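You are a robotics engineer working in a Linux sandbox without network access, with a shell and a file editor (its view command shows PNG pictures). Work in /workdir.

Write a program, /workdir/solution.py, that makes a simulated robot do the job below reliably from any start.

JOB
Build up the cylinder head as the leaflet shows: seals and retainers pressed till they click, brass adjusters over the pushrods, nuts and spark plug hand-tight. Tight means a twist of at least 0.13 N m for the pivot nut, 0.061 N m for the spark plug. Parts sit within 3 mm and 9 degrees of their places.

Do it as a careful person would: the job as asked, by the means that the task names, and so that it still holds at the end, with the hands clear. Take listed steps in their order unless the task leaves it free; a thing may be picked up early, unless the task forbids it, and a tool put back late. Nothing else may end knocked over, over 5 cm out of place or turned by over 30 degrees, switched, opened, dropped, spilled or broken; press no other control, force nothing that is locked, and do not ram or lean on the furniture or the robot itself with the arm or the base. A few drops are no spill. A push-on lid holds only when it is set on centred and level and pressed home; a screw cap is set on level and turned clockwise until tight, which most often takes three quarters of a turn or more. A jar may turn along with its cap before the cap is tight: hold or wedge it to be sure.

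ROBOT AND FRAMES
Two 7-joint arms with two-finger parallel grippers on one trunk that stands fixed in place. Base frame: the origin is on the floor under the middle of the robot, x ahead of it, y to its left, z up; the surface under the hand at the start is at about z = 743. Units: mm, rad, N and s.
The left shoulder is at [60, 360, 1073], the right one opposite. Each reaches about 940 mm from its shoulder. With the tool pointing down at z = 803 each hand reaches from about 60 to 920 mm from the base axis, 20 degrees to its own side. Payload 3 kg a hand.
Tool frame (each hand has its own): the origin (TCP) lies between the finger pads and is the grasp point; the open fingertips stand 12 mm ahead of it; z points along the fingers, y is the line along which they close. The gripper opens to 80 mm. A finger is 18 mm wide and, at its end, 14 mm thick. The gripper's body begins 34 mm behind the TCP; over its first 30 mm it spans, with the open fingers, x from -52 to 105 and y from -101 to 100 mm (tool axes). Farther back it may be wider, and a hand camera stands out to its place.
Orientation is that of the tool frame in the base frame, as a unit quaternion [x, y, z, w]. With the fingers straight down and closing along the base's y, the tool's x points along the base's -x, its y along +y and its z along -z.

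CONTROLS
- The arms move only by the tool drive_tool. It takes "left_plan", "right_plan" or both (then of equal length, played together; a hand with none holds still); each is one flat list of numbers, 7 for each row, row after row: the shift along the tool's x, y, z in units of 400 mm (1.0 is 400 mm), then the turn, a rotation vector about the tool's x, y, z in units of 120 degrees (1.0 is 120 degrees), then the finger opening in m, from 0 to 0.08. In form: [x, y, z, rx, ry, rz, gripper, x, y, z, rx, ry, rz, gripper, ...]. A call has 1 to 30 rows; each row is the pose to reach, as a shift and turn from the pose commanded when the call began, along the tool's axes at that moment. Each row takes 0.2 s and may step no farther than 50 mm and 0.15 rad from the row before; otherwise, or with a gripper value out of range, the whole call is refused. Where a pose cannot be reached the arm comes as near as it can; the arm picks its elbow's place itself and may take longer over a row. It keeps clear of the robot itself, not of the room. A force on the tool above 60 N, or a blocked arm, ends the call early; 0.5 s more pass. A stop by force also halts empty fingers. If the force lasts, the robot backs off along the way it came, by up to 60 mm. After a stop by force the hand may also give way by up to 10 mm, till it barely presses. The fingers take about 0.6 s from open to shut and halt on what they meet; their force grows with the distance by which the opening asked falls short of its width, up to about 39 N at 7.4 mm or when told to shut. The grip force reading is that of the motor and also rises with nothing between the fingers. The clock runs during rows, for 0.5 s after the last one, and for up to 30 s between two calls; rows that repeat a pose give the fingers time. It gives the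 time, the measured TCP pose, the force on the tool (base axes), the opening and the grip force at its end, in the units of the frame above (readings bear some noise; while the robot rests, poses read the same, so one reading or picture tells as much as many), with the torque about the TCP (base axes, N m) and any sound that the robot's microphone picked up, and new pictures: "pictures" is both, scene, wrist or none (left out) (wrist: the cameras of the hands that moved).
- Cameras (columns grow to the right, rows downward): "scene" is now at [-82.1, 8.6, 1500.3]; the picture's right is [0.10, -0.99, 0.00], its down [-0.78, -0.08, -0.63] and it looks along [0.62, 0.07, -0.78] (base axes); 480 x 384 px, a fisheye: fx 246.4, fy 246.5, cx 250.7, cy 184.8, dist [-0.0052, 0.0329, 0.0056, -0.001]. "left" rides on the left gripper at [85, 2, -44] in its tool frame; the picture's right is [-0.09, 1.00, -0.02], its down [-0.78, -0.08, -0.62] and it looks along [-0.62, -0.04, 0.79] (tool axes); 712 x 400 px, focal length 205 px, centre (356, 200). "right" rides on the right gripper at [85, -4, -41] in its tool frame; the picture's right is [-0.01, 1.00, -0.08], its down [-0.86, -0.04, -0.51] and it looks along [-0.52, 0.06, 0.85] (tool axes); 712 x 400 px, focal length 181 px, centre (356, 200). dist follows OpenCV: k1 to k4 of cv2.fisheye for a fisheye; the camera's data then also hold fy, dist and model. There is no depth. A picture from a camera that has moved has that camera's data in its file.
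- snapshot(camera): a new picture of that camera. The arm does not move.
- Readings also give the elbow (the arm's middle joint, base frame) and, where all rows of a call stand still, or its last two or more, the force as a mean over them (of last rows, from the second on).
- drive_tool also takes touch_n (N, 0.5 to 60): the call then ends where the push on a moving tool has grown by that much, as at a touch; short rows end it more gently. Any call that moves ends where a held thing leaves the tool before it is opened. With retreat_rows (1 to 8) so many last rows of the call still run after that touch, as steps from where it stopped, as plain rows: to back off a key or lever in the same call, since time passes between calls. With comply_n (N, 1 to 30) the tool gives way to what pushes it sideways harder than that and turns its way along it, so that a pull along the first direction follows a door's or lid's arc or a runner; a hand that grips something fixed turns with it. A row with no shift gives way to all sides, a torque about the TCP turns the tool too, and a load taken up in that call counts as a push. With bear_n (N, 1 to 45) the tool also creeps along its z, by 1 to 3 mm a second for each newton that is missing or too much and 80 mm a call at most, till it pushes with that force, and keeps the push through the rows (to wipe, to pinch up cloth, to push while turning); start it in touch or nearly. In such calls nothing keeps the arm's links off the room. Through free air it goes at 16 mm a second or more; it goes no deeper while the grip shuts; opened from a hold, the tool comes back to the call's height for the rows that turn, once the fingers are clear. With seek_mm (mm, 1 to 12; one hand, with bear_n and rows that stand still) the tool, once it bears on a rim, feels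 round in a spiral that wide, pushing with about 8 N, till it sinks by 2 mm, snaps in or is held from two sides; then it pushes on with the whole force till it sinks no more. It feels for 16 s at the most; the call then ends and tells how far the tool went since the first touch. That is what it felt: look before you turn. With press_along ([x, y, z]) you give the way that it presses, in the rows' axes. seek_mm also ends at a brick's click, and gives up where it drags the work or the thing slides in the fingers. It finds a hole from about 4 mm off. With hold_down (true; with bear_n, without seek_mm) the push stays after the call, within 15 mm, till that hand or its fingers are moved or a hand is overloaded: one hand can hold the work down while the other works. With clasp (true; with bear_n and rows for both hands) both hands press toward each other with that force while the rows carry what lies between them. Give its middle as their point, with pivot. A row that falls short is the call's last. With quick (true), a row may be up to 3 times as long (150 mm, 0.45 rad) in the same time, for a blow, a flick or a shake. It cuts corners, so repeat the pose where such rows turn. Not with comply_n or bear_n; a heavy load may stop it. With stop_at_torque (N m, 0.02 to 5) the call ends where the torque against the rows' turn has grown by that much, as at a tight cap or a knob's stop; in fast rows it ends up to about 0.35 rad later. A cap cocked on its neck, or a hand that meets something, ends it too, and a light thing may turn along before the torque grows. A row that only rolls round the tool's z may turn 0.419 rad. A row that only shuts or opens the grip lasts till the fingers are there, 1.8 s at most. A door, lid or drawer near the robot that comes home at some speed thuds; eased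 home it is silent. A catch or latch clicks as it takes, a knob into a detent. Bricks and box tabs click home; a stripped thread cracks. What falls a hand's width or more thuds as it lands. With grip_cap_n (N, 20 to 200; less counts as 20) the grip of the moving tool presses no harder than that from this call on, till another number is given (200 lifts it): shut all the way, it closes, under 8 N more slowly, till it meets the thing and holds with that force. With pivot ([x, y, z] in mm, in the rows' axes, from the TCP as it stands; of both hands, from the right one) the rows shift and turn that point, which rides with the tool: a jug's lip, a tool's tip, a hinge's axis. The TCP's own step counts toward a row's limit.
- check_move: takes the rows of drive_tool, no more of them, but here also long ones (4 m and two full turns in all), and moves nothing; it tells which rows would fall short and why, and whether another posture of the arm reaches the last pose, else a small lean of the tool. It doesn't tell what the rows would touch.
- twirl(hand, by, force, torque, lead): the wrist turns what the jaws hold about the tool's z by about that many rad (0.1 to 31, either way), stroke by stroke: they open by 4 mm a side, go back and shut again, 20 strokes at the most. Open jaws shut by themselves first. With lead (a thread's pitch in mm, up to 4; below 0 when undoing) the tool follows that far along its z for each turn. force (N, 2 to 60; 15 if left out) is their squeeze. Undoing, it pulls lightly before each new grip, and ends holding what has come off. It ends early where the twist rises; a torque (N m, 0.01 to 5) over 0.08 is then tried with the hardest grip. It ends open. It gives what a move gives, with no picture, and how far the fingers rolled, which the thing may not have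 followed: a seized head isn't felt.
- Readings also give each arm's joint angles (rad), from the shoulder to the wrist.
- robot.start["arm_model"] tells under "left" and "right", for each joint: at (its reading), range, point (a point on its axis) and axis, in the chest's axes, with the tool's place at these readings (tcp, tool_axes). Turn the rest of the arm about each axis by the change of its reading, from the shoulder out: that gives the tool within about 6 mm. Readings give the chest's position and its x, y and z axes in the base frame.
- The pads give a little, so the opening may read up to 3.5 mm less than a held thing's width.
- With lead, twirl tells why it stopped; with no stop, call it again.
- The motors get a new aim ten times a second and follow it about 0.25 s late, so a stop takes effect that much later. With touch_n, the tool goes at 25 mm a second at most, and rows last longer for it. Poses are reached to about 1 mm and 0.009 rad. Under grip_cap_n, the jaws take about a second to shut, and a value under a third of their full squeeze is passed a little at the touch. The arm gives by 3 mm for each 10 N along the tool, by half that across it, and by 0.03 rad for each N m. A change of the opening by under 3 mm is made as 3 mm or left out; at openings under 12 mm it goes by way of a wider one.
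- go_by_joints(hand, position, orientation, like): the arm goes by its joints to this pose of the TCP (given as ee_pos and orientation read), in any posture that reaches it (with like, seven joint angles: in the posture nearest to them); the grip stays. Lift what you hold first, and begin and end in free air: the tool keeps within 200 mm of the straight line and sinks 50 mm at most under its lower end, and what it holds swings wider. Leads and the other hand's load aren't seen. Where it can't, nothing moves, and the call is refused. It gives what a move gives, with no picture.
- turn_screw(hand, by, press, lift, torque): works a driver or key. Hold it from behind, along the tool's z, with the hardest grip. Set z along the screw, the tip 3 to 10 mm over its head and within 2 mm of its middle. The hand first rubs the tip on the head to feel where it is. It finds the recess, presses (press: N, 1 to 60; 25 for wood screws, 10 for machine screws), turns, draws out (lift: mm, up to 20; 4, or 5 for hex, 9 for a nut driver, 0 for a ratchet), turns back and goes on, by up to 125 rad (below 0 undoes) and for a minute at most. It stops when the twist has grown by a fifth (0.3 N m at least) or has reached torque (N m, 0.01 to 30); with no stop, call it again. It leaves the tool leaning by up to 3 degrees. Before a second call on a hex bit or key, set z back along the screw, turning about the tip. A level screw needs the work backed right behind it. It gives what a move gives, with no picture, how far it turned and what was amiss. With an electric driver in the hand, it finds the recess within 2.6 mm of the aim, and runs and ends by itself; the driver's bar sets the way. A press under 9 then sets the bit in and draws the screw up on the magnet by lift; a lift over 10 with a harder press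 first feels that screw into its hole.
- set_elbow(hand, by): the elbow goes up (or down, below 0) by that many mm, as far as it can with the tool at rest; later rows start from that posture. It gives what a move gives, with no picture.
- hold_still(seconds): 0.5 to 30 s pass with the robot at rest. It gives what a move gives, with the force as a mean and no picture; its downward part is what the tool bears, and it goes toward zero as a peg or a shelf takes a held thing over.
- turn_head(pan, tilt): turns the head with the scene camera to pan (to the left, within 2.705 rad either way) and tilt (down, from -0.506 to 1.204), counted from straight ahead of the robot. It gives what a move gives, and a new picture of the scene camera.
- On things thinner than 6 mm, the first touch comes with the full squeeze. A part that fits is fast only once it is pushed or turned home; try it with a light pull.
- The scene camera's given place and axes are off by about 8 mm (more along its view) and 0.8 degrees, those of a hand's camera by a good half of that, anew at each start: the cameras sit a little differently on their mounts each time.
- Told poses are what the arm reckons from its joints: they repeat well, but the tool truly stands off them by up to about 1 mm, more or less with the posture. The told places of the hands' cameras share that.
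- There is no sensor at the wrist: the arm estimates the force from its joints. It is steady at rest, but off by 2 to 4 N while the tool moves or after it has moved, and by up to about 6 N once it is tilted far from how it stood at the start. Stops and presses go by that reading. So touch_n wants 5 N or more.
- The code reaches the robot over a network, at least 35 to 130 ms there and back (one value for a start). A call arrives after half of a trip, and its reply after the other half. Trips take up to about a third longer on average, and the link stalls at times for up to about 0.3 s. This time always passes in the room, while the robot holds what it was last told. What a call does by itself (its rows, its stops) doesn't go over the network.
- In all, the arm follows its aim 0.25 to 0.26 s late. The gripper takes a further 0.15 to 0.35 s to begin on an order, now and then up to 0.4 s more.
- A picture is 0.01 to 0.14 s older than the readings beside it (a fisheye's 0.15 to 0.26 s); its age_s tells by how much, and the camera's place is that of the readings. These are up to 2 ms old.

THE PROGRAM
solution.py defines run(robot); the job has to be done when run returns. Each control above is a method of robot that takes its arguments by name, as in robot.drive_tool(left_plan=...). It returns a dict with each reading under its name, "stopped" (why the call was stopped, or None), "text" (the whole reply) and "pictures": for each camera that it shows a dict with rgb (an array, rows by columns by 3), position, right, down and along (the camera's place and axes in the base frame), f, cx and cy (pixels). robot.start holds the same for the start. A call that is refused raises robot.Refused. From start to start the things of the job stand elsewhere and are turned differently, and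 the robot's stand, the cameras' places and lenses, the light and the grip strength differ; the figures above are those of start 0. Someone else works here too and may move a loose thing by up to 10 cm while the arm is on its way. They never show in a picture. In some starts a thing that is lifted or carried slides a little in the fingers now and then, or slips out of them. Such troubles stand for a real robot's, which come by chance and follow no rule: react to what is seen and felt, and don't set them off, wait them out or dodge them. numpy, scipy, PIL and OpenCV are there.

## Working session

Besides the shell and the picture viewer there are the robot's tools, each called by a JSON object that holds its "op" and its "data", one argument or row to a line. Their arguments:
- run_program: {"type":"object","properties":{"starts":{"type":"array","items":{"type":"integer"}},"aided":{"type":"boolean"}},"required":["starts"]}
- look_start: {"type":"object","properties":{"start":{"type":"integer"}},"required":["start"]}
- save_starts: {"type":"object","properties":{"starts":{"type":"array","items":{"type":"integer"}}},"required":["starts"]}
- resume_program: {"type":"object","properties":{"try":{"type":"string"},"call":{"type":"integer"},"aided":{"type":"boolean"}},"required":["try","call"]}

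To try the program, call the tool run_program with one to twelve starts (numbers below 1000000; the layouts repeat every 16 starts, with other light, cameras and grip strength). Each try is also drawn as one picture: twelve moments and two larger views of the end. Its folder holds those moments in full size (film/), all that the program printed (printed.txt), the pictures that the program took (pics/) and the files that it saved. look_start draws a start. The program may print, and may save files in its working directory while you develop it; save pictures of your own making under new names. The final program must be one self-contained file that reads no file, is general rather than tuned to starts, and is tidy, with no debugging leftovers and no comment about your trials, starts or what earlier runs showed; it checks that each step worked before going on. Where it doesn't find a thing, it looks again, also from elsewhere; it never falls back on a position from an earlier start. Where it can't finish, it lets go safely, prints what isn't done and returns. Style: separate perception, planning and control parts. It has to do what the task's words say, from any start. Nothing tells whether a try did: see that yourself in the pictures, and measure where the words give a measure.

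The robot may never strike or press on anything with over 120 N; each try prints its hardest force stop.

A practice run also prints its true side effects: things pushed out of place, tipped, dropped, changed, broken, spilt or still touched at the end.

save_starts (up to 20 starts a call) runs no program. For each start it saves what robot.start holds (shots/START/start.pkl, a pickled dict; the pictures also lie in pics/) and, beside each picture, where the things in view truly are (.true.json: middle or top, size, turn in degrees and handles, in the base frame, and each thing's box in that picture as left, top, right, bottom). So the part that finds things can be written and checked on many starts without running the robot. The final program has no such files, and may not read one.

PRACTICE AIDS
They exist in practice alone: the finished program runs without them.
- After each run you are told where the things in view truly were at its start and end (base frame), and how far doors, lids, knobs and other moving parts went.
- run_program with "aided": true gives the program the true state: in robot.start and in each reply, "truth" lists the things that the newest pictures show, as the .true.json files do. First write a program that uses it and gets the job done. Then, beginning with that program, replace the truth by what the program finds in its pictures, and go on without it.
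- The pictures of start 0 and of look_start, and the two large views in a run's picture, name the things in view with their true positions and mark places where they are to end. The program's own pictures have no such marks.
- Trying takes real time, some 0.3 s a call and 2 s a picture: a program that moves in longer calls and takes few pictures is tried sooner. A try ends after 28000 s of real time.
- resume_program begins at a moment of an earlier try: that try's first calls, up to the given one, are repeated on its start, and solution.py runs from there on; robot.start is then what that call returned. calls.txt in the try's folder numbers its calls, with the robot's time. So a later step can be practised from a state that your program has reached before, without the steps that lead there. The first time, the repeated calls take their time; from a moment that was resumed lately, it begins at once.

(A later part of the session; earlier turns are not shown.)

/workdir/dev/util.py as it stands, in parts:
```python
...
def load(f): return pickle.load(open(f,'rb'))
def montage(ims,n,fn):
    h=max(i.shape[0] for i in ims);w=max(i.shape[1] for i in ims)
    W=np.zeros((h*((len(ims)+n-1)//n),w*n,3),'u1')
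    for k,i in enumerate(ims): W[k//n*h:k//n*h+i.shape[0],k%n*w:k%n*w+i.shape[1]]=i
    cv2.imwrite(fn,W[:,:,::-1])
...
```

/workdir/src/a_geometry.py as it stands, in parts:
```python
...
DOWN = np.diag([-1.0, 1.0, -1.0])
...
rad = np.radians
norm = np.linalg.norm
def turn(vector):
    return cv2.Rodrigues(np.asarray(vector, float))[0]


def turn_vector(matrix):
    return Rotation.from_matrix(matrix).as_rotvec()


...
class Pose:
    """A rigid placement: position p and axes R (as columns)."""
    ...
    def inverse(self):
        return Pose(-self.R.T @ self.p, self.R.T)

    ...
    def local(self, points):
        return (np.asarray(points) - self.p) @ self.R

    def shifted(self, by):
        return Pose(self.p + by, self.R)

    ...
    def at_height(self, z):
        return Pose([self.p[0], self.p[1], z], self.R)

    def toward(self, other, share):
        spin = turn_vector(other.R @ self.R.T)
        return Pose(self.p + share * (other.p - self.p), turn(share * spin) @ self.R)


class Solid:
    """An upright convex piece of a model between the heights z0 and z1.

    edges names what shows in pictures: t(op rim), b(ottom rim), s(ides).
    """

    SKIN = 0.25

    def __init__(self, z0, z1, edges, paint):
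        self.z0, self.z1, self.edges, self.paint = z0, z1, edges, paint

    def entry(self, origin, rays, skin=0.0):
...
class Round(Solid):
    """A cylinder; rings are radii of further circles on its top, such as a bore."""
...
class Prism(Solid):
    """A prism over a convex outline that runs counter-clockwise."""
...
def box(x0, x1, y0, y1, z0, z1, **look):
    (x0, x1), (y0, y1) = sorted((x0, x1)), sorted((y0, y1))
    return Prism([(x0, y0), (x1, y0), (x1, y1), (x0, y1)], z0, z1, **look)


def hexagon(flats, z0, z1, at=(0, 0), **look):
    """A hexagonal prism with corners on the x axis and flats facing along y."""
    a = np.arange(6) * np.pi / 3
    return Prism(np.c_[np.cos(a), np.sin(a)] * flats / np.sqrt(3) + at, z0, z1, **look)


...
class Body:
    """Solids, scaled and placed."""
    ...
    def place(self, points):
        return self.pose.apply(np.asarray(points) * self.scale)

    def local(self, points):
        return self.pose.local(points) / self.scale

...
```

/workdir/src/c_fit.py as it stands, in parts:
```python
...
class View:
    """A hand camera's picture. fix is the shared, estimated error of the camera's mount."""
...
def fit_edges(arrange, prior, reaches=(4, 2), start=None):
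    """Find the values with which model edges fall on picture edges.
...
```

View /workdir/v/a.png

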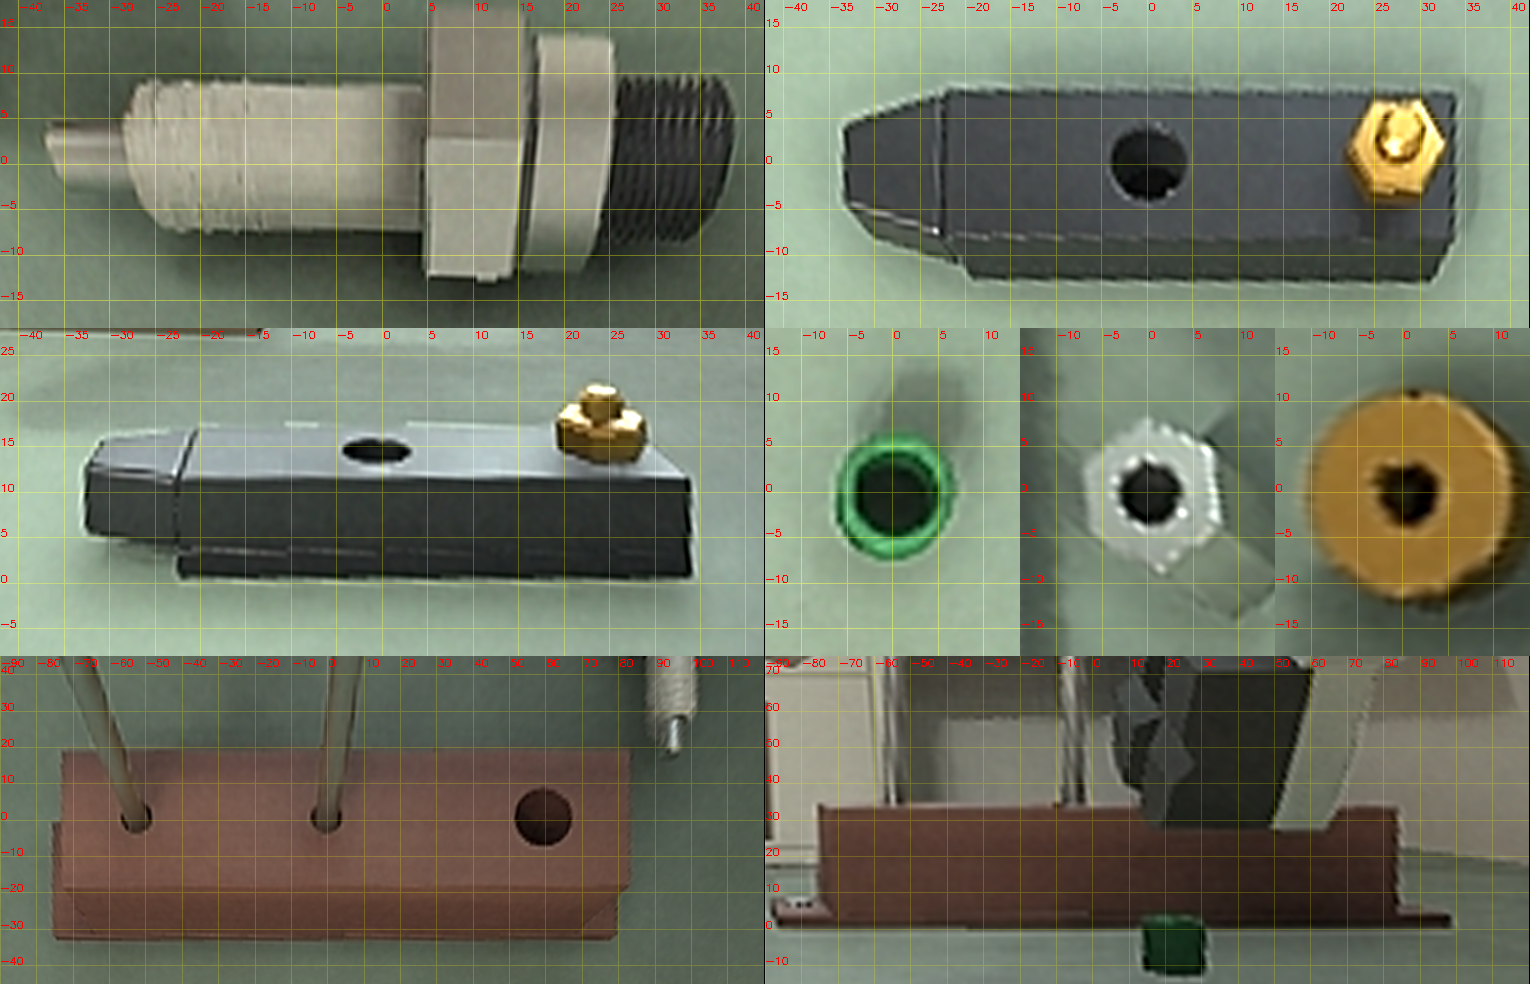

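```bash
cd /workdir/src; cat > b_models.py <<'E'
# ======================================================================================
# Models: nominal shapes in mm. The kit's size at hand is measured as one scale factor.
# ======================================================================================

# Head frame: origin on the deck between the studs, x toward the pushrods, z up.
DECK_HEIGHT = 82.6
BOARD_TOP = -64.2
SIDES = (22.0, -22.0)
VALVE_X, PUSHROD_X, PLUG_Y = -26.0, 26.0, -76.0
VALVE_TOP, STUD_TOP, GUIDE_TOP, BOSS_TOP = 39.3, 58.5, 5.5, -0.7

FINGER_TIP = 12.0


def head_solids():
    solids = [
        box(-74.8, 74.8, -130.4, 98.2, -DECK_HEIGHT + 0.5, BOARD_TOP, paint="wood"),
        box(-47, 47, -51, 51, BOARD_TOP, 0, edges=""),
        box(-62.2, 62.2, -50.6, 67.9, BOARD_TOP + 8, -13.4, edges="t"),
        box(-22.5, 22.5, -94, -50, BOARD_TOP, -20.9, edges=""),
        Round(14.8, -20.9, BOSS_TOP, (0, PLUG_Y), rings=(7.4,), edges="ts"),
    ]
    for y in SIDES:
        valve, stud, guide = (VALVE_X, y), (0, y), (PUSHROD_X, y)
        solids += [
            Round(6.25, 0, 2.8, valve, paint="brass"),
            Round(4.15, 2.8, 26, valve, edges="s"),
            Round(2.7, 26, VALVE_TOP - 0.3, valve, edges="ts"),
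            hexagon(10.7, 0, 2.8, stud, edges="b", paint="black"),
            Round(4.73, 2.8, 40, stud, edges="ts", paint="black"),
            Round(2.88, 40, STUD_TOP - 0.5, stud, edges="ts", paint="black"),
            Round(7.45, 0, GUIDE_TOP, guide),
            hexagon(12, 0, 5.3, (1.5 * y, 0), paint="black"),
        ]
    screws = itertools.product((-63.1, 63.1), (-119.2, 87))
    return solids + [Round(3.85, BOARD_TOP, BOARD_TOP + 0.8, at, edges="t") for at in screws]


HEAD = head_solids()

# Rack frame: origin on the table under the block's middle, y along the block.
RACK = [
    box(-18, 18, -75, 75, 2, 32, edges="ts", paint="wood"),
    box(-18, 18, -88, 88, 0, 2, edges="t", paint="wood"),
    Round(7.6, 31.5, 32, (0, -52), edges="t", paint="black"),
]

# Part frames: origin in the middle of the underside as fitted, z up; a rocker's adjuster at +x.
SHAPES = {
    "seal": [Round(6.4, 0, 11, rings=(4.5,), paint="green")],
    "spring": [Round(10.4, 0, 27, rings=(7.4,), paint="blue")],
    "retainer": [Round(11, 3, 8.4, rings=(3.2,), paint="brass")],
    "pushrod": [Round(3, 0, 89.5, edges="ts")],
    "rocker": [
        box(-22, 33, -8, 8, 0, 11, paint="black"),
        Prism([(-33, -4.3), (-22, -8), (-22, 8), (-33, 4.3)], 3, 11, paint="black"),
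        Round(4, 10.5, 11, edges="t", paint="black"),
        hexagon(9, 11, 15, (26, 0), paint="brass"),
        Round(2, 15, 18, (26, 0), edges="", paint="brass"),
    ],
    "nut": [hexagon(14, 0, 13), Round(3.4, 12.5, 13, edges="t", paint="black")],
    "plug": [
        Round(7, 0, 12, edges="bs", paint="black"),
        Round(10.3, 12, 20, edges="bs"),
        hexagon(20.6, 20, 30),
        Round(6.5, 30, 61, edges="ts"),
        Round(2.9, 61, 70, edges="ts"),
    ],
}


def finger_pads(opening):
    """The dark pads and their white backs, in the tool frame."""
    h = opening / 2
    return [box(-8.75, 8.75, k * (h + a), k * (h + b), -6, 9.5)
            for k in (-1, 1) for a, b in ((0, 9.2), (9.2, 14.3))]


def hand_screen(opening):
    """What of the hand its own camera has in front of it."""
    h = opening / 2
    solids = [box(-24, 24, -101, 101, -100, -34)]
    for k in (-1, 1):
        solids += [box(-8.75, 8.75, k * h, k * (h + 14.3), -6.5, 10),
                   box(-10, 10, k * (h + 8), k * (h + 21), -15, -6),
                   box(-11, 11, k * (h + 11), k * (h + 27), -35, -15)]
    return solids


E
cd ../dev; cat > xrig.py <<'E'
import pickle
np.set_printoptions(suppress=True,linewidth=170,precision=2)
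class XRig:
    def __init__(s,robot,h,fix,mount):
        s.robot=robot;s.h=h;s.last=robot.start;s.op=80;s.fix=np.array(fix);s.mount=mount;s.n=0
    def pose(s): return Pose(s.last[s.h+'_ee_pos'],Rotation.from_quat(s.last[s.h+'_orientation']).as_matrix())
    def flat(s,poses):
        b=s.pose().inverse();f=[]
        for p in poses:
            d=b@p; f+=[*(d.p/400),*(turn_vector(d.R)/rad(120)),s.op/1000]
        return [float(x) for x in f]
    def raw(s,rows,tag='',pic=False,op=None,**kw):
        if op is not None: s.op=op
        R=s.pose().R
        f=[float(x) for r in rows for x in [*(R.T@np.array(r[:3],float)/400),0,0,(r[3] if len(r)>3 else 0)/rad(120),s.op/1000]]
        s.last=s.robot.drive_tool(**{s.h+'_plan':f},pictures='wrist' if pic else 'none',**kw); return s.show(tag)
    def go(s,*way,op=None,pic=False,step=40,tag='',hold=0,**kw):
        if op is not None: s.op=op
        a=s.pose();rows=[]
        for b in way:
            n=max(1,int(np.ceil(max(norm(b.p-a.p)/step,norm(turn_vector(b.R@a.R.T))/.13))))
            rows+=[a.toward(b,(i+1)/n) for i in range(n)];a=b
        rows+=[a]*hold
        while rows:
            part,rows=rows[:20],rows[20:]
            s.last=s.robot.drive_tool(**{s.h+'_plan':s.flat(part)},pictures='wrist' if pic and not rows else 'none',**kw)
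            if s.last['stopped']: break
        return s.show(tag)
    def settle(s,goal,tol=0.25,n=5):
        for i in range(n):
            e=goal.p-s.pose().p
            if norm(e[:2])<tol and abs(e[2])<2*tol: break
            s.raw([e*0.8]*2,tag=None)
        print('  settled',i,goal.p-s.pose().p)
    def snap(s,tag=''):
        r=s.robot.snapshot(camera=s.h); s.last={**s.last,**r}; return s.show(tag)
    def show(s,tag=''):
        r=s.last;h=s.h
        extra={k:v for k,v in r.items() if not k.startswith(('left_','right_','chest','head','right joints','left joints')) and k not in('text','pictures','truth','t','arm_model') and v is not None}
        if tag is not None and (tag or extra): print(tag,'t',r['t'],r[h+'_ee_pos'],'F',r[h+'_ft_force'],'Tz',r[h+'_torque'][2],'op',r[h+'_opening'],r[h+'_gripper_force'],extra or '')
        if h in (r.get('pictures') or {}):
            pickle.dump(r,open(f'{s.n:02d}_{tag}.pkl','wb'));s.n+=1
            return View(h,r['pictures'][h],s.mount,s.fix,r[h+'_opening'])
def fitpart(views,kind,p,R,scale,prior=(3,3,.3,.1),others=()):
    def body(v): return Body(SHAPES[kind],Pose(np.array(p)+v[:3],turn(Z*v[3])@R),scale)
    f=fit_edges(lambda v:[(w,body(v),None,others) for w in views],prior,(4,2,1.5))
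    print('  fit',kind,body(f.values).pose.p,f.values[3],f.sigma,np.round(f.support,2)); return body(f.values)
def fithead(views,head):
    def body(v): return Body(HEAD,head.pose.shifted(v),head.scale)
    f=fit_edges(lambda v:[(w,body(v),None,()) for w in views],(1,1,1),(2,1.5))
    print('  head',f.values,f.sigma,np.round(f.support,2)); return body(f.values)
HEAD1=Body(HEAD,Pose([496.69,25.62,820.95],turn(Z*rad(2.497))),1.032); TZ=735.7
def rig1(robot):
    g=XRig(robot,'right',[0.557,-2.948,3.791,2.401e-3,4.107e-3,1.169e-3],Pose([93.209,-5.196,-51.656],turn([-0.4877,-0.4612,1.4931])))
    g.op=80 if robot.start['right_gripper_force']<5 and robot.start['right_opening']>79 else robot.start['right_opening'] if robot.start['right_gripper_force']<5 else 0
    return g
def yawed(a): return turn(Z*rad(a))@DOWN
def pick(g,kind,xy,tip,yaw=0,pyaw=0,cap=200,z0=TZ,op=35):
    R=yawed(yaw); top=z0+SHAPES[kind][0].z1
    g.go(g.pose().at_height(max(940,g.pose().p[2])),Pose([*xy,940],R),op=op)
    v1=g.go(Pose([*xy,top+45],R).shifted(-R[:,0]*25),pic=True,tag='look',hold=1)
    b=fitpart([v1],kind,[*xy,z0],turn(Z*rad(pyaw)),1.032,others=[HEAD1])
    goal=Pose([*b.pose.p[:2],z0+tip+12],R)
    g.go(goal.at_height(top+20),goal,step=15); g.settle(goal)
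    v2=g.snap('at')
    b=fitpart([v1,v2],kind,b.pose.p,b.pose.R,1.032,(1,1,1,.05))
    v3=g.raw([[0,0,0]]*2,op=0,tag='shut',pic=True,grip_cap_n=cap)
    b=fitpart([v3],kind,b.pose.p,b.pose.R,1.032,(1,1,.01,.05))
    print('  in hand',v3.tool.local(b.pose.p))
    v4=g.go(g.pose().shifted(Z*(40 if kind!='pushrod' else 60)),pic=True,tag='lift',hold=1)
    q=v4.tool@v3.tool.inverse()@b.pose
    b=fitpart([v4],kind,q.p,q.R,1.032,(1,1,.01,.05))
    rel=v4.tool.inverse()@b.pose; print('  in hand',rel.p)
    return rel
def over(g,rel,spot,gap=4,yaw=2.5):
    R=yawed(yaw); P=HEAD1.place(spot)
    goal=Pose(P+Z*gap-R@rel.p,R); zc=max(940,900+rel.p[2])
    g.go(g.pose().at_height(zc),goal.at_height(zc)); v=g.go(goal,step=20,pic=True,tag='over',hold=1)
    P=fithead([v],HEAD1).place(spot)
    goal=Pose(P+Z*gap-v.tool.R@rel.p,R); g.settle(goal); print('  goal',goal.p,'tilt',turn_vector(g.pose().R@R.T)*1000); return goal
E
cat > e3.py <<'E'
def run(robot):
    g=rig1(robot)
    XRig(robot,'left',[0]*6,None).go(Pose([350,520,1120],DOWN))
    for tgt in ([500,0,900],[900,100,800]):
        r=robot.check_move(right_plan=g.flat([Pose(tgt,DOWN)])); print({k:v for k,v in r.items()})
    g.go(Pose([480,-200,900],DOWN),tag='a')
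    for ax in (X,Y,Z):
        o=[]
        for d in [.3]*5+[-.3]*7:
            g.raw([ax*d],tag=None); o.append(g.pose().p.copy())
        print((np.array(o)-o[0]).T)
    rel=pick(g,'seal',(471,-244),4)
    goal=over(g,rel,[VALVE_X,-22,VALVE_TOP])
    g.snap('aligned')
    g.go(goal.shifted(-Z*12),step=4,touch_n=6,tag='in1',pic=True)
    g.go(goal.shifted(-Z*25),step=3,touch_n=6,tag='in2',pic=True)
    g.go(goal.shifted(-Z*46),step=3,touch_n=6,tag='in3',pic=True)
    for f in (10,20,30,45):
        g.raw([[0,0,0]]*5,bear_n=f,tag='bear%d'%f)
    print(g.last['text'])
    g.snap('pressed')
    g.raw([[0,0,3]]*2,tag='ease')
    g.raw([[0,0,0]]*2,op=22,tag='open')
    g.go(goal.shifted(Z*10),pic=True,tag='out')
    print([t for t in g.last['truth'] if t['name']=='stem seal'])
E
cat > mk.sh <<'E'
#!/bin/bash
cd /workdir; cat src/a_geometry.py src/b_models.py src/c_fit.py dev/xrig.py dev/$1.py > solution.py
E
cat > last.py <<'E'
import sys; from util import *
d=sorted(glob.glob('/workdir/runs/*'))[-1] if len(sys.argv)<2 else sorted(glob.glob('/workdir/runs/%s*'%sys.argv[1]))[-1]
ims=[]
for f in sorted(glob.glob(d+'/*.pkl')):
    i=list(load(f)['pictures'].values())[0]['rgb'][::-1,::-1]
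    i=cv2.resize(i[50:190,280:420],None,fx=2.2,fy=2.2,interpolation=cv2.INTER_CUBIC);cv2.putText(i,f.split('/')[-1][:-4],(3,14),0,.5,(255,255,0));ims.append(i)
montage(ims,5,'/workdir/v/a.png'); print(d)
E
chmod +x mk.sh; ./mk.sh e3
```

```text
(no output)
```

{"op": "run_program", "data": {
  "starts": [1],
  "aided": true
}}

```text
start 1: the program ran to its end; ended at 67 s after 70 calls; force stops 0; side effects: none; picture: runs/004_start1/film.png
truly, at the start (base frame, mm): valve spring middle [364.0, 186.0, 749.0], turned -50.0 degrees; pushrod middle [546.0, -192.0, 786.0], turned 92.0 degrees; rocker arm middle [320.0, -147.0, 745.0], turned -171.0 degrees; valve spring middle [600.0, -12.0, 749.0], turned 30.0 degrees; pushrod middle [549.0, -244.0, 786.0], turned 92.0 degrees; rocker arm middle [283.0, 263.0, 745.0], turned -103.0 degrees; stem seal middle [471.0, -244.0, 741.0], turned 67.0 degrees; spring retainer middle [436.0, 257.0, 740.0], turned -80.0 degrees; pivot nut middle [469.0, -137.0, 742.0], turned -84.0 degrees; stem seal middle [500.0, 224.0, 741.0], turned 12.0 degrees; spring retainer middle [610.0, 70.0, 740.0], turned 47.0 degrees; pivot nut middle [707.0, 264.0, 742.0], turned 54.0 degrees; spark plug middle [623.0, -350.0, 746.0], turned -177.0 degrees; leaflet middle [740.0, -10.0, 859.0], turned -87.0 degrees
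truly, at the end (base frame, mm): valve spring middle [364.0, 186.0, 749.0], turned -50.0 degrees; pushrod middle [546.0, -192.0, 786.0], turned 92.0 degrees; rocker arm middle [320.0, -147.0, 745.0], turned -171.0 degrees; valve spring middle [600.0, -12.0, 749.0], turned 30.0 degrees; pushrod middle [549.0, -244.0, 786.0], turned 92.0 degrees; rocker arm middle [283.0, 263.0, 745.0], turned -103.0 degrees; stem seal middle [471.0, 2.0, 830.0], turned 74.0 degrees; spring retainer middle [436.0, 257.0, 740.0], turned -80.0 degrees; pivot nut middle [469.0, -137.0, 742.0], turned -84.0 degrees; stem seal middle [500.0, 224.0, 741.0], turned 12.0 degrees; spring retainer middle [610.0, 70.0, 740.0], turned 47.0 degrees; pivot nut middle [707.0, 264.0, 742.0], turned 54.0 degrees; spark plug middle [623.0, -350.0, 746.0], turned -177.0 degrees; leaflet middle [740.0, -10.0, 859.0], turned -87.0 degrees
ilt [-0.04  2.    0.36]
aligned t 52.0 [471.0, 2.0, 881.2] F [0.0, -0.2, 0.9] Tz 0.03 op 11.9 31.0 {'taken': ''}
in1 t 53.2 [470.5, 1.4, 869.5] F [-0.8, -1.7, 0.6] Tz 0.08 op 11.9 31.3 
in2 t 54.8 [471.0, 1.3, 856.6] F [-0.6, -0.7, 0.7] Tz -0.01 op 11.9 31.2 
in3 t 57.0 [471.0, 1.8, 840.4] F [-0.4, -0.1, -1.5] Tz -0.07 op 11.9 31.1 {'stopped': "stopped in row 8 (right hand): the force on the tool changed by as much as was asked; the commanded pose now lies on the row's line, as far along as the tool got", 'heard': 'snap', 'stopped in row 8 (right hand)': "the force on the tool changed by as much as was asked; the commanded pose now lies on the row's line, as far along as the tool got"}
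bear10 t 58.5 [471.0, 1.8, 840.3] F [-2.7, -3.9, 11.1] Tz -0.08 op 11.9 31.2 
bear20 t 60.1 [471.0, 1.8, 840.3] F [-4.5, -5.6, 19.6] Tz -0.05 op 11.9 30.9 
bear30 t 61.6 [471.1, 1.8, 840.2] F [-7.6, -8.2, 29.1] Tz -0.04 op 11.9 30.6 
bear45 t 63.2 [471.3, 1.8, 840.0] F [-12.1, -12.7, 43.5] Tz -0.04 op 11.9 30.7 
t: 63.2
left_ee_pos: [348.9, 519.7, 1120.5]
left_orientation: [0.0, 1.0, 0.0, 0.0]
left_ft_force: [-1.6, -0.5, -0.3]
left_mean force: [-1.52, -0.55, -0.36]
left_torque: [0.11, -0.21, -0.12]
left_opening: 79.9
left_gripper_force: 0.1
left_joint angles: [-0.115, -0.766, -0.319, 2.597, -0.229, 1.293, -0.286]
left_elbow: [-105.0, 366.9, 1355.1]
right_ee_pos: [471.3, 1.8, 840.0]
right_orientation: [-0.021, 1.0, 0.002, 0.005]
right_ft_force: [-12.1, -12.7, 43.5]
right_mean force: [-12.27, -12.64, 43.27]
right_torque: [0.04, 0.09, -0.04]
right_opening: 11.9
right_gripper_force: 30.7
right_joint angles: [0.405, 0.4, 0.302, 2.229, -0.236, 0.532, 0.845]
right_elbow: [230.0, -260.8, 1332.9]
right joints allow a turn about the tool's z of: [2.094, -5.061]
chest position: [-1.0, -0.6, 1072.9]
chest axes: [[1.0, 0.0, 0.0009], [0.0, 1.0, 0.0003], [-0.0009, -0.0003, 1.0]]
head pan, tilt: [0.442, 0.86]
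pressed t 63.2 [471.3, 1.8, 840.0] F [-12.1, -12.7, 43.5] Tz -0.04 op 11.9 30.7 {'taken': ''}
ease t 64.2 [471.4, 1.9, 839.9] F [-9.5, -10.6, 36.2] Tz -0.04 op 11.9 30.9 
open t 66.4 [471.4, 1.8, 839.9] F [-0.4, -2.8, 1.1] Tz -0.01 op 21.9 0.0 
out t 67.3 [470.8, 1.5, 875.0] F [-0.4, 0.1, -1.4] Tz 0.05 op 21.9 0.1 
[{'name': 'stem seal', 'centre': [471.0, 2.0, 830.0], 'size': [13.0, 13.0, 11.0], 'yaw': 74.0, 'tilt': 0, 'foot_top_z': [824.0, 836.0]}, {'name': 'stem seal', 'centre': [500.0, 224.0, 741.0], 'size': [13.0, 13.0, 11.0], 'yaw': 12.0, 'tilt': 0, 'foot_top_z': [736.0, 747.0]}]
```

```bash
cd /workdir/dev; d=$(python3 last.py); head -40 $d/printed.txt | cut -c1-700
```

```text
{'stopped': None, 'text': 'every row is in reach', 'every row is in reach': '', 'truth': [{'name': 'valve spring', 'centre': [364.0, 186.0, 749.0], 'size': [22.0, 22.0, 28.0], 'yaw': -50.0, 'tilt': 0, 'foot_top_z': [736.0, 763.0]}, {'name': 'pushrod', 'centre': [546.0, -192.0, 786.0], 'size': [6.0, 6.0, 93.0], 'yaw': 92.0, 'tilt': 0, 'foot_top_z': [740.0, 833.0]}, {'name': 'rocker arm', 'centre': [320.0, -147.0, 745.0], 'size': [17.0, 68.0, 19.0], 'yaw': -171.0, 'tilt': 0, 'foot_top_z': [735.0, 754.0]}, {'name': 'valve spring', 'centre': [600.0, -12.0, 749.0], 'size': [22.0, 22.0, 28.0], 'yaw': 30.0, 'tilt': 0, 'foot_top_z': [736.0, 763.0]}, {'name': 'pushrod', 'centre': [549.0, -244.0, 786.
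{'stopped': None, 'text': 'right hand would fall short: row 1 (row 1: the arm is stretched; short by 178.0 mm and 0.0 rad; no clear posture reaches the last pose from here)', 'right hand would fall short': 'row 1 (row 1: the arm is stretched; short by 178.0 mm and 0.0 rad; no clear posture reaches the last pose from here)', 'truth': [{'name': 'valve spring', 'centre': [364.0, 186.0, 749.0], 'size': [22.0, 22.0, 28.0], 'yaw': -50.0, 'tilt': 0, 'foot_top_z': [736.0, 763.0]}, {'name': 'pushrod', 'centre': [546.0, -192.0, 786.0], 'size': [6.0, 6.0, 93.0], 'yaw': 92.0, 'tilt': 0, 'foot_top_z': [740.0, 833.0]}, {'name': 'rocker arm', 'centre': [320.0, -147.0, 745.0], 'size': [17.0, 68.0, 19.0], 'y
a t 4.6 [479.7, -199.6, 900.5] F [-0.6, -1.1, 1.0] Tz 0.09 op 79.9 0.1 
[[ 0.   1.1  1.1  1.5  1.4  1.4  1.4  1.4  1.   0.1  0.1  0.1]
 [ 0.   0.5  0.5 -0.7 -0.7 -0.7 -0.7 -0.7  0.2 -0.3 -0.3 -0.3]
 [ 0.   0.  -0.1  0.1  0.   0.1  0.1  0.1  0.   0.2  0.2  0.2]]
[[ 0.  -0.3 -0.3 -0.3 -0.3 -0.3 -0.3 -0.3 -0.1 -0.1 -0.1 -0.1]
 [ 0.   1.3  1.3  1.3  1.3  1.3  1.3  1.3  0.   0.   0.   0. ]
 [ 0.  -0.3 -0.2 -0.2 -0.2 -0.2 -0.2 -0.2 -0.1 -0.1 -0.1 -0.1]]
[[ 0.   0.  -0.5 -0.5 -0.6 -0.5 -0.4 -0.4 -0.4 -0.5 -0.5 -0.5]
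 [ 0.   0.  -0.3 -0.3  0.   0.  -0.2 -0.2 -0.2 -0.1 -0.1 -0.1]
 [ 0.   0.   0.3  0.4  1.2  1.1  0.2  0.2  0.2 -0.7 -0.7 -0.7]]
look t 34.5 [496.6, -244.7, 791.7] F [-0.6, 0.1, -0.5] Tz -0.06 op 35.4 0.0 
  fit seal [ 471.02 -244.55  735.43] 9.046443071594308e-05 [0.2  0.05 0.27 0.1 ] [0.79]
  settled 4 [-0.48 -0.05  0.  ]
at t 40.7 [471.5, -244.5, 751.7] F [-0.3, -1.4, 0.9] Tz -0.02 op 35.4 0.0 {'taken': ''}
  fit seal [ 470.99 -244.53  735.61] 3.4476920422579015e-05 [0.13 0.03 0.1  0.05] [0.77 0.67]
shut t 42.1 [471.5, -244.4, 751.7] F [0.3, 0.6, -0.2] Tz -0.02 op 11.9 31.3 
  fit seal [ 470.94 -244.56  735.61] 5.494549126062083e-06 [0.1  0.09 0.01 0.05] [0.51]
  in hand [ 0.36  0.28 16.  ]
lift t 43.1 [471.3, -244.6, 791.5] F [-1.7, -0.4, -0.4] Tz 0.05 op 11.9 31.5 
  fit seal [ 471.37 -244.54  775.7 ] -0.00014218401382286923 [0.1  0.08 0.01 0.05] [0.63]
  in hand [-0.07  0.34 16.  ]
over t 47.2 [471.2, 1.3, 882.0] F [-0.2, -0.8, 0.6] Tz -0.02 op 11.9 31.0 
  head [-0.08  0.22 -0.27] [0.04 0.02 0.05] [0.71]
  settled 4 [-0.23 -0.36  0.03]
  goal [470.77   1.64 881.23] tilt [-0.04  2.    0.36]
aligned t 52.0 [471.0, 2.0, 881.2] F [0.0, -0.2, 0.9] Tz 0.03 op 11.9 31.0 {'taken': ''}
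in1 t 53.2 [470.5, 1.4, 869.5] F [-0.8, -1.7, 0.6] Tz 0.08 op 11.9 31.3 
in2 t 54.8 [471.0, 1.3, 856.6] F [-0.6, -0.7, 0.7] Tz -0.01 op 11.9 31.2 
in3 t 57.0 [471.0, 1.8, 840.4] F [-0.4, -0.1, -1.5] Tz -0.07 op 11.9 31.1 {'stopped': "stopped in row 8 (right hand): the force on the tool changed by as much as was asked; the commanded pose now lies on the row's line, as far along as the tool got", 'heard': 'snap', 'stopped in row 8 (right hand)': "the force on the tool changed by as much as was asked; the commanded pose now lies on the row's line, as far along as the tool got"}
bear10 t 58.5 [471.0, 1.8, 840.3] F [-2.7, -3.9, 11.1] Tz -0.08 op 11.9 31.2 
bear20 t 60.1 [471.0, 1.8, 840.3] F [-4.5, -5.6, 19.6] Tz -0.05 op 11.9 30.9 
bear30 t 61.6 [471.1, 1.8, 840.2] F [-7.6, -8.2, 29.1] Tz -0.04 op 11.9 30.6 
bear45 t 63.2 [471.3, 1.8, 840.0] F [-12.1, -12.7, 43.5] Tz -0.04 op 11.9 30.7 
t: 63.2
left_ee_pos: [348.9, 519.7, 1120.5]
left_orientation: [0.0, 1.0, 0.0, 0.0]
left_ft_force: [-1.6, -0.5, -0.3]
left_mean force: [-1.52, -0.55, -0.36]
```

View /workdir/v/a.png

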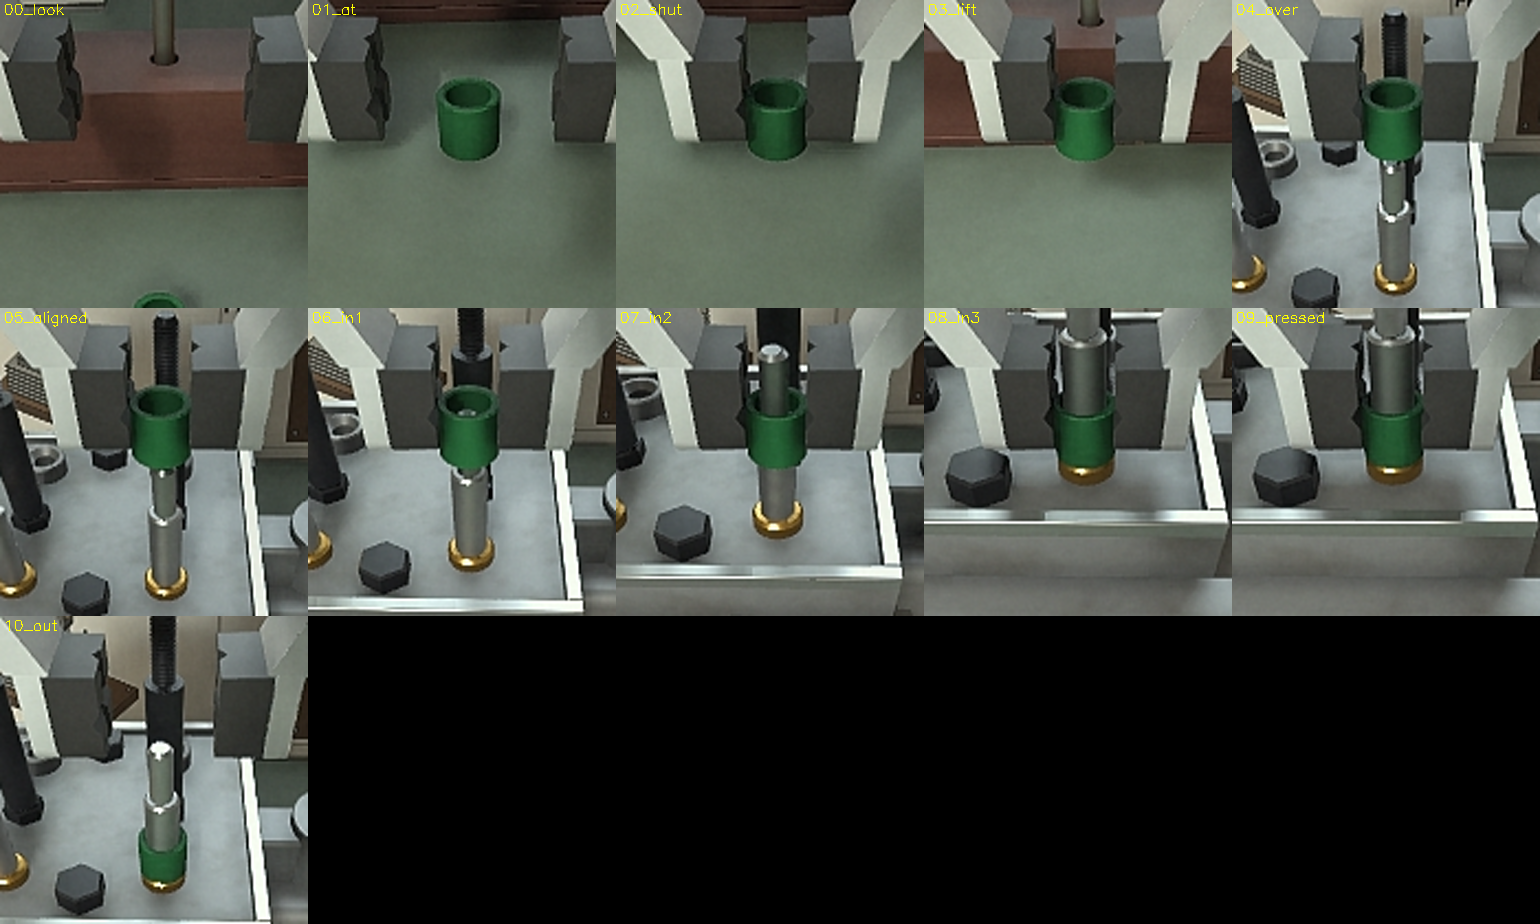

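```bash
cd /workdir/dev; cat >> xrig.py <<'E'
def tr(g,name): print('  TRUTH',[(t['centre'],t['yaw'],t['tilt'],t['foot_top_z']) for t in g.last['truth'] if name in t['name']])
E
sed -i "s/extra={k:v for k,v in r.items() if not k.startswith(('left_'/extra={k:str(v)[:60 if k=='stopped' else 300] for k,v in r.items() if not k.startswith(('stopped in','taken','left_'/" xrig.py
cat > e4.py <<'E'
def run(robot):
    g=rig1(robot)
    def out(goal,op,name):
        g.raw([[0,0,0]]*2,op=op,tag='open'); g.go(goal.shifted(Z*10),pic=True,tag='out'); tr(g,name)
    rel=pick(g,'spring',(364,186),12)
    goal=over(g,rel,[VALVE_X,-22,VALVE_TOP])
    g.go(goal.shifted(-Z*48),step=4,touch_n=6,tag='in',pic=True)
    out(goal,30,'valve spring')
    rel=pick(g,'retainer',(436,257),1)
    goal=over(g,rel,[VALVE_X,-22,VALVE_TOP])
    g.go(goal.shifted(-Z*20),step=2,touch_n=6,tag='in',pic=True)
    for f in (10,20,30): g.raw([[0,0,0]]*5,bear_n=f,tag='bear%d'%f)
    out(goal,30,'retainer')
    rel=pick(g,'pushrod',(549,-244),72,z0=TZ+4,op=25)
    goal=over(g,rel,[PUSHROD_X,-22,GUIDE_TOP])
    g.go(goal.shifted(-Z*70),step=4,touch_n=6,tag='in',pic=True)
    out(goal,18,'pushrod')
    rel=pick(g,'rocker',(320,-147),1.5,yaw=99,pyaw=-81)
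    goal=over(g,rel,[0,-22,STUD_TOP],yaw=182.5)
    g.go(goal.shifted(-Z*30),step=3,touch_n=6,tag='in',pic=True)
    out(goal,24,'rocker')
    g.go(g.pose().at_height(950),Pose([469,-137,950],yawed(90)))
    rel=pick(g,'nut',(469,-137),3,yaw=96-30+60*0,pyaw=-84+90)
    goal=over(g,rel,[0,-22,STUD_TOP])
    g.go(goal.shifted(-Z*30),step=2,touch_n=6,tag='in',pic=True); tr(g,'nut')
E
sed -i 's/yaw=96-30+60\*0/yaw=90/' e4.py; ./mk.sh e4
```

```text
(no output)
```

{"op": "resume_program", "data": {
  "try": "004_start1",
  "call": 70,
  "aided": true
}}

```text
start 1: the program ran to its end; ended at 193 s after 90 calls; force stops 0; side effects: vg nut0 is still touched; picture: runs/005_start1/film.png
truly, at the start (base frame, mm): valve spring middle [364.0, 186.0, 749.0], turned -50.0 degrees; pushrod middle [546.0, -192.0, 786.0], turned 92.0 degrees; rocker arm middle [320.0, -147.0, 745.0], turned -171.0 degrees; valve spring middle [600.0, -12.0, 749.0], turned 30.0 degrees; pushrod middle [549.0, -244.0, 786.0], turned 92.0 degrees; rocker arm middle [283.0, 263.0, 745.0], turned -103.0 degrees; stem seal middle [471.0, -244.0, 741.0], turned 67.0 degrees; spring retainer middle [436.0, 257.0, 740.0], turned -80.0 degrees; pivot nut middle [469.0, -137.0, 742.0], turned -84.0 degrees; stem seal middle [500.0, 224.0, 741.0], turned 12.0 degrees; spring retainer middle [610.0, 70.0, 740.0], turned 47.0 degrees; pivot nut middle [707.0, 264.0, 742.0], turned 54.0 degrees; spark plug middle [623.0, -350.0, 746.0], turned -177.0 degrees; leaflet middle [740.0, -10.0, 859.0], turned -87.0 degrees
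truly, at the end (base frame, mm): valve spring middle [470.0, 2.0, 834.0], turned -47.0 degrees; pushrod middle [546.0, -192.0, 786.0], turned 92.0 degrees; rocker arm middle [499.0, 3.0, 868.0], turned -88.0 degrees; valve spring middle [600.0, -12.0, 749.0], turned 30.0 degrees; pushrod middle [525.0, 5.0, 815.0], turned 96.0 degrees; rocker arm middle [283.0, 263.0, 745.0], turned -103.0 degrees; stem seal middle [471.0, 2.0, 830.0], turned 74.0 degrees; spring retainer middle [471.0, 2.0, 853.0], turned -77.0 degrees; pivot nut middle [498.0, 3.0, 883.0], turned -171.0 degrees; stem seal middle [500.0, 224.0, 741.0], turned 12.0 degrees; spring retainer middle [610.0, 70.0, 740.0], turned 47.0 degrees; pivot nut middle [707.0, 264.0, 742.0], turned 54.0 degrees; spark plug middle [623.0, -350.0, 746.0], turned -177.0 degrees; leaflet middle [740.0, -10.0, 859.0], turned -87.0 degrees
35.03] -0.007704770308542385 [0.04 0.1  0.15 0.  ] [0.7]
  settled 4 [ 0.12 -0.3  -0.1 ]
at t 152.0 [319.9, -146.8, 749.3] F [1.1, -1.0, -1.5] Tz 0.09 op 35.1 0.0 
  fit rocker [ 320.06 -147.22  735.4 ] 0.0010977750692276079 [0.03 0.07 0.06 0.  ] [0.67 0.58]
shut t 153.4 [319.9, -146.8, 749.4] F [1.1, -0.9, -1.0] Tz 0.09 op 15.9 31.4 
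  fit rocker [ 319.48 -146.43  735.39] 0.006509326212217661 [0.05 0.06 0.01 0.  ] [0.61]
  in hand [-0.38  0.21 14.08]
lift t 154.4 [320.7, -147.0, 789.5] F [-0.6, 0.8, -0.4] Tz 0.01 op 15.9 31.0 
  fit rocker [ 320.44 -146.89  775.45] -0.0005290760877786791 [0.05 0.06 0.01 0.  ] [0.62]
  in hand [-0.37  0.21 14.08]
over t 159.4 [498.3, 3.5, 899.5] F [-0.3, -0.5, -0.1] Tz 0.01 op 15.9 31.1 
  head [-0.14 -0.11  0.08] [0.04 0.02 0.06] [0.63]
  settled 4 [-0.09 -0.14  0.09]
  goal [497.91   2.96 899.49] tilt [ 8.    0.17 -1.64]
in t 167.0 [498.4, 3.1, 872.9] F [0.1, -0.2, 1.7] Tz -0.04 op 15.9 30.9 {'stopped': 'stopped in row 10 (right hand): the force on the tool change'}
open t 168.3 [498.4, 3.1, 872.9] F [0.1, -0.3, 1.6] Tz -0.04 op 24.0 0.0 
out t 169.1 [498.0, 1.8, 909.1] F [-1.0, 1.0, -0.5] Tz -0.07 op 24.0 0.1 
  TRUTH [([499.0, 3.0, 868.0], -88.0, 1, [859.0, 878.0]), ([283.0, 263.0, 745.0], -103.0, 0, [735.0, 754.0])]
look t 175.4 [469.4, -111.9, 793.5] F [-0.7, -1.6, -0.3] Tz 0.04 op 35.1 0.1 
  fit nut [ 468.56 -137.34  735.57] -0.0057127580610934585 [0.07 0.2  0.27 0.03] [0.54]
  settled 2 [ 0.06 -0.24 -0.1 ]
at t 178.9 [468.5, -137.1, 750.8] F [-1.1, 0.7, -1.3] Tz -0.03 op 35.1 0.1 
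  fit nut [ 468.65 -137.37  735.77] -0.0066138778938085 [0.04 0.12 0.09 0.02] [0.53 0.68]
shut t 180.3 [468.5, -137.1, 750.7] F [-1.1, 0.6, -1.3] Tz -0.02 op 15.7 30.7 
  fit nut [ 468.11 -137.25  735.77] 0.007849435807718063 [0.07 0.08 0.01 0.03] [0.68]
  in hand [ 0.14  0.17 15.01]
lift t 181.3 [468.6, -137.1, 791.3] F [-0.2, -0.9, -1.0] Tz 0.07 op 15.7 31.1 
  fit nut [ 468.74 -137.1   776.19] -0.020116159905563293 [0.07 0.08 0.01 0.03] [0.72]
  in hand [ 0.1   0.17 15.01]
over t 186.2 [498.2, 2.4, 900.2] F [-1.4, -1.5, -0.9] Tz -0.05 op 15.7 31.3 
  head [-0.    0.18 -0.04] [0.04 0.03 0.06] [0.58]
  settled 4 [0.86 0.23 0.3 ]
  goal [497.76   2.93 900.3 ] tilt [ 2.04 -1.96 -5.64]
in t 192.8 [497.7, 2.9, 891.8] F [-1.5, -1.5, 0.7] Tz -0.04 op 15.7 31.1 {'stopped': 'stopped in row 6 (right hand): the force on the tool changed'}
  TRUTH [([498.0, 3.0, 883.0], -171.0, 0, [876.0, 890.0]), ([707.0, 264.0, 742.0], 54.0, 0, [735.0, 749.0])]
```

```bash
cd /workdir/dev; sed -i "s/^for f in sorted(glob.glob(d+'\/\*.pkl')):/for f in [f for f in sorted(glob.glob(d+'\/*.pkl')) if 'look' not in f and 'lift' not in f and 'shut' not in f]:/" last.py; d=$(python3 last.py); echo $d; cat $d/printed.txt | grep -v "^  fit\|^look\|^at\|^open\|^lift"| cut -c1-170
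```

```text
/workdir/runs/005_start1
  settled 4 [-0.48  0.19  0.7 ]
shut t 78.8 [364.0, 185.9, 759.0] F [0.0, 0.5, 0.7] Tz 0.11 op 21.3 30.6 
  in hand [-0.25  0.15 22.87]
  in hand [-0.27  0.16 22.87]
over t 83.8 [470.3, 2.2, 888.7] F [-0.9, -1.2, -0.3] Tz -0.09 op 21.3 30.7 
  head [-0.17 -0.14 -0.03] [0.05 0.03 0.06] [0.65]
  settled 4 [-0.31  0.04  0.05]
  goal [470.49   1.44 888.35] tilt [ 1.96  2.04 -1.64]
in t 91.8 [470.6, 2.2, 843.6] F [-0.5, -0.8, 0.8] Tz -0.06 op 21.3 31.0 {'stopped': 'stopped in row 12 (right hand): the force on the tool change'}
out t 94.1 [470.3, 1.5, 898.8] F [1.2, 0.2, -1.1] Tz -0.01 op 30.2 0.1 
  TRUTH [([470.0, 2.0, 834.0], -47.0, 0, [820.0, 848.0]), ([600.0, -12.0, 749.0], 30.0, 0, [736.0, 763.0])]
  settled 0 [-0.25  0.03  0.3 ]
shut t 101.1 [435.7, 257.0, 748.3] F [-1.3, -1.1, -0.3] Tz -0.08 op 21.6 31.1 
  in hand [-0.89  0.83 12.56]
  in hand [-0.93  0.69 12.56]
over t 106.6 [470.0, 1.1, 877.8] F [-0.2, -1.6, -0.5] Tz -0.01 op 21.6 31.1 
  head [0.03 0.17 0.07] [0.04 0.03 0.05] [0.6]
  settled 0 [-0.04  0.15  0.34]
  goal [469.96   1.25 878.14] tilt [-3.95 -2.09 -1.64]
in t 109.2 [470.0, 1.8, 862.3] F [0.0, -1.8, 1.1] Tz 0.03 op 21.6 31.2 {'stopped': 'stopped in row 10 (right hand): the force on the tool change'}
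bear10 t 110.8 [470.3, 1.9, 861.2] F [-2.1, -3.5, 10.6] Tz -0.02 op 21.6 30.8 {'heard': 'snap'}
bear20 t 112.3 [470.4, 1.9, 861.2] F [-5.0, -6.1, 20.0] Tz -0.03 op 21.6 30.9 
bear30 t 113.9 [470.4, 1.9, 861.1] F [-7.7, -8.6, 28.9] Tz -0.04 op 21.6 30.8 
out t 116.6 [470.4, 0.7, 875.9] F [-0.4, -1.8, -2.1] Tz 0.0 op 30.5 0.0 
  TRUTH [([471.0, 2.0, 853.0], -77.0, 0, [848.0, 857.0]), ([610.0, 70.0, 740.0], 47.0, 0, [736.0, 744.0])]
  settled 1 [-0.14  0.14  0.4 ]
shut t 124.1 [547.9, -243.9, 823.3] F [0.0, -1.3, -0.3] Tz 0.08 op 6.2 31.1 
  in hand [-0.6   0.36 84.28]
  in hand [-0.55  0.31 84.28]
over t 129.4 [524.0, 3.6, 914.5] F [-1.2, -0.5, -0.2] Tz -0.03 op 6.2 31.4 
  head [ 0.02 -0.2  -0.01] [0.03 0.02 0.07] [0.63]
  settled 4 [ 0.55 -0.48 -0.21]
  goal [524.05   3.92 914.89] tilt [-4.04  1.91 -1.64]
in t 138.4 [524.6, 4.6, 852.1] F [-0.3, -0.3, -0.1] Tz -0.02 op 6.2 30.9 {'stopped': 'stopped in row 18 (right hand): the force on the tool change'}
out t 140.8 [524.1, 3.6, 925.3] F [0.6, -0.5, 0.1] Tz 0.06 op 18.1 0.1 
  TRUTH [([546.0, -192.0, 786.0], 92.0, 0, [740.0, 833.0]), ([525.0, 5.0, 815.0], 96.0, 0, [769.0, 861.0])]
  settled 4 [ 0.12 -0.3  -0.1 ]
shut t 153.4 [319.9, -146.8, 749.4] F [1.1, -0.9, -1.0] Tz 0.09 op 15.9 31.4 
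  in hand [-0.38  0.21 14.08]
  in hand [-0.37  0.21 14.08]
over t 159.4 [498.3, 3.5, 899.5] F [-0.3, -0.5, -0.1] Tz 0.01 op 15.9 31.1 
  head [-0.14 -0.11  0.08] [0.04 0.02 0.06] [0.63]
  settled 4 [-0.09 -0.14  0.09]
  goal [497.91   2.96 899.49] tilt [ 8.    0.17 -1.64]
in t 167.0 [498.4, 3.1, 872.9] F [0.1, -0.2, 1.7] Tz -0.04 op 15.9 30.9 {'stopped': 'stopped in row 10 (right hand): the force on the tool change'}
out t 169.1 [498.0, 1.8, 909.1] F [-1.0, 1.0, -0.5] Tz -0.07 op 24.0 0.1 
  TRUTH [([499.0, 3.0, 868.0], -88.0, 1, [859.0, 878.0]), ([283.0, 263.0, 745.0], -103.0, 0, [735.0, 754.0])]
  settled 2 [ 0.06 -0.24 -0.1 ]
shut t 180.3 [468.5, -137.1, 750.7] F [-1.1, 0.6, -1.3] Tz -0.02 op 15.7 30.7 
  in hand [ 0.14  0.17 15.01]
  in hand [ 0.1   0.17 15.01]
over t 186.2 [498.2, 2.4, 900.2] F [-1.4, -1.5, -0.9] Tz -0.05 op 15.7 31.3 
  head [-0.    0.18 -0.04] [0.04 0.03 0.06] [0.58]
  settled 4 [0.86 0.23 0.3 ]
  goal [497.76   2.93 900.3 ] tilt [ 2.04 -1.96 -5.64]
in t 192.8 [497.7, 2.9, 891.8] F [-1.5, -1.5, 0.7] Tz -0.04 op 15.7 31.1 {'stopped': 'stopped in row 6 (right hand): the force on the tool changed'}
  TRUTH [([498.0, 3.0, 883.0], -171.0, 0, [876.0, 890.0]), ([707.0, 264.0, 742.0], 54.0, 0, [735.0, 749.0])]
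```

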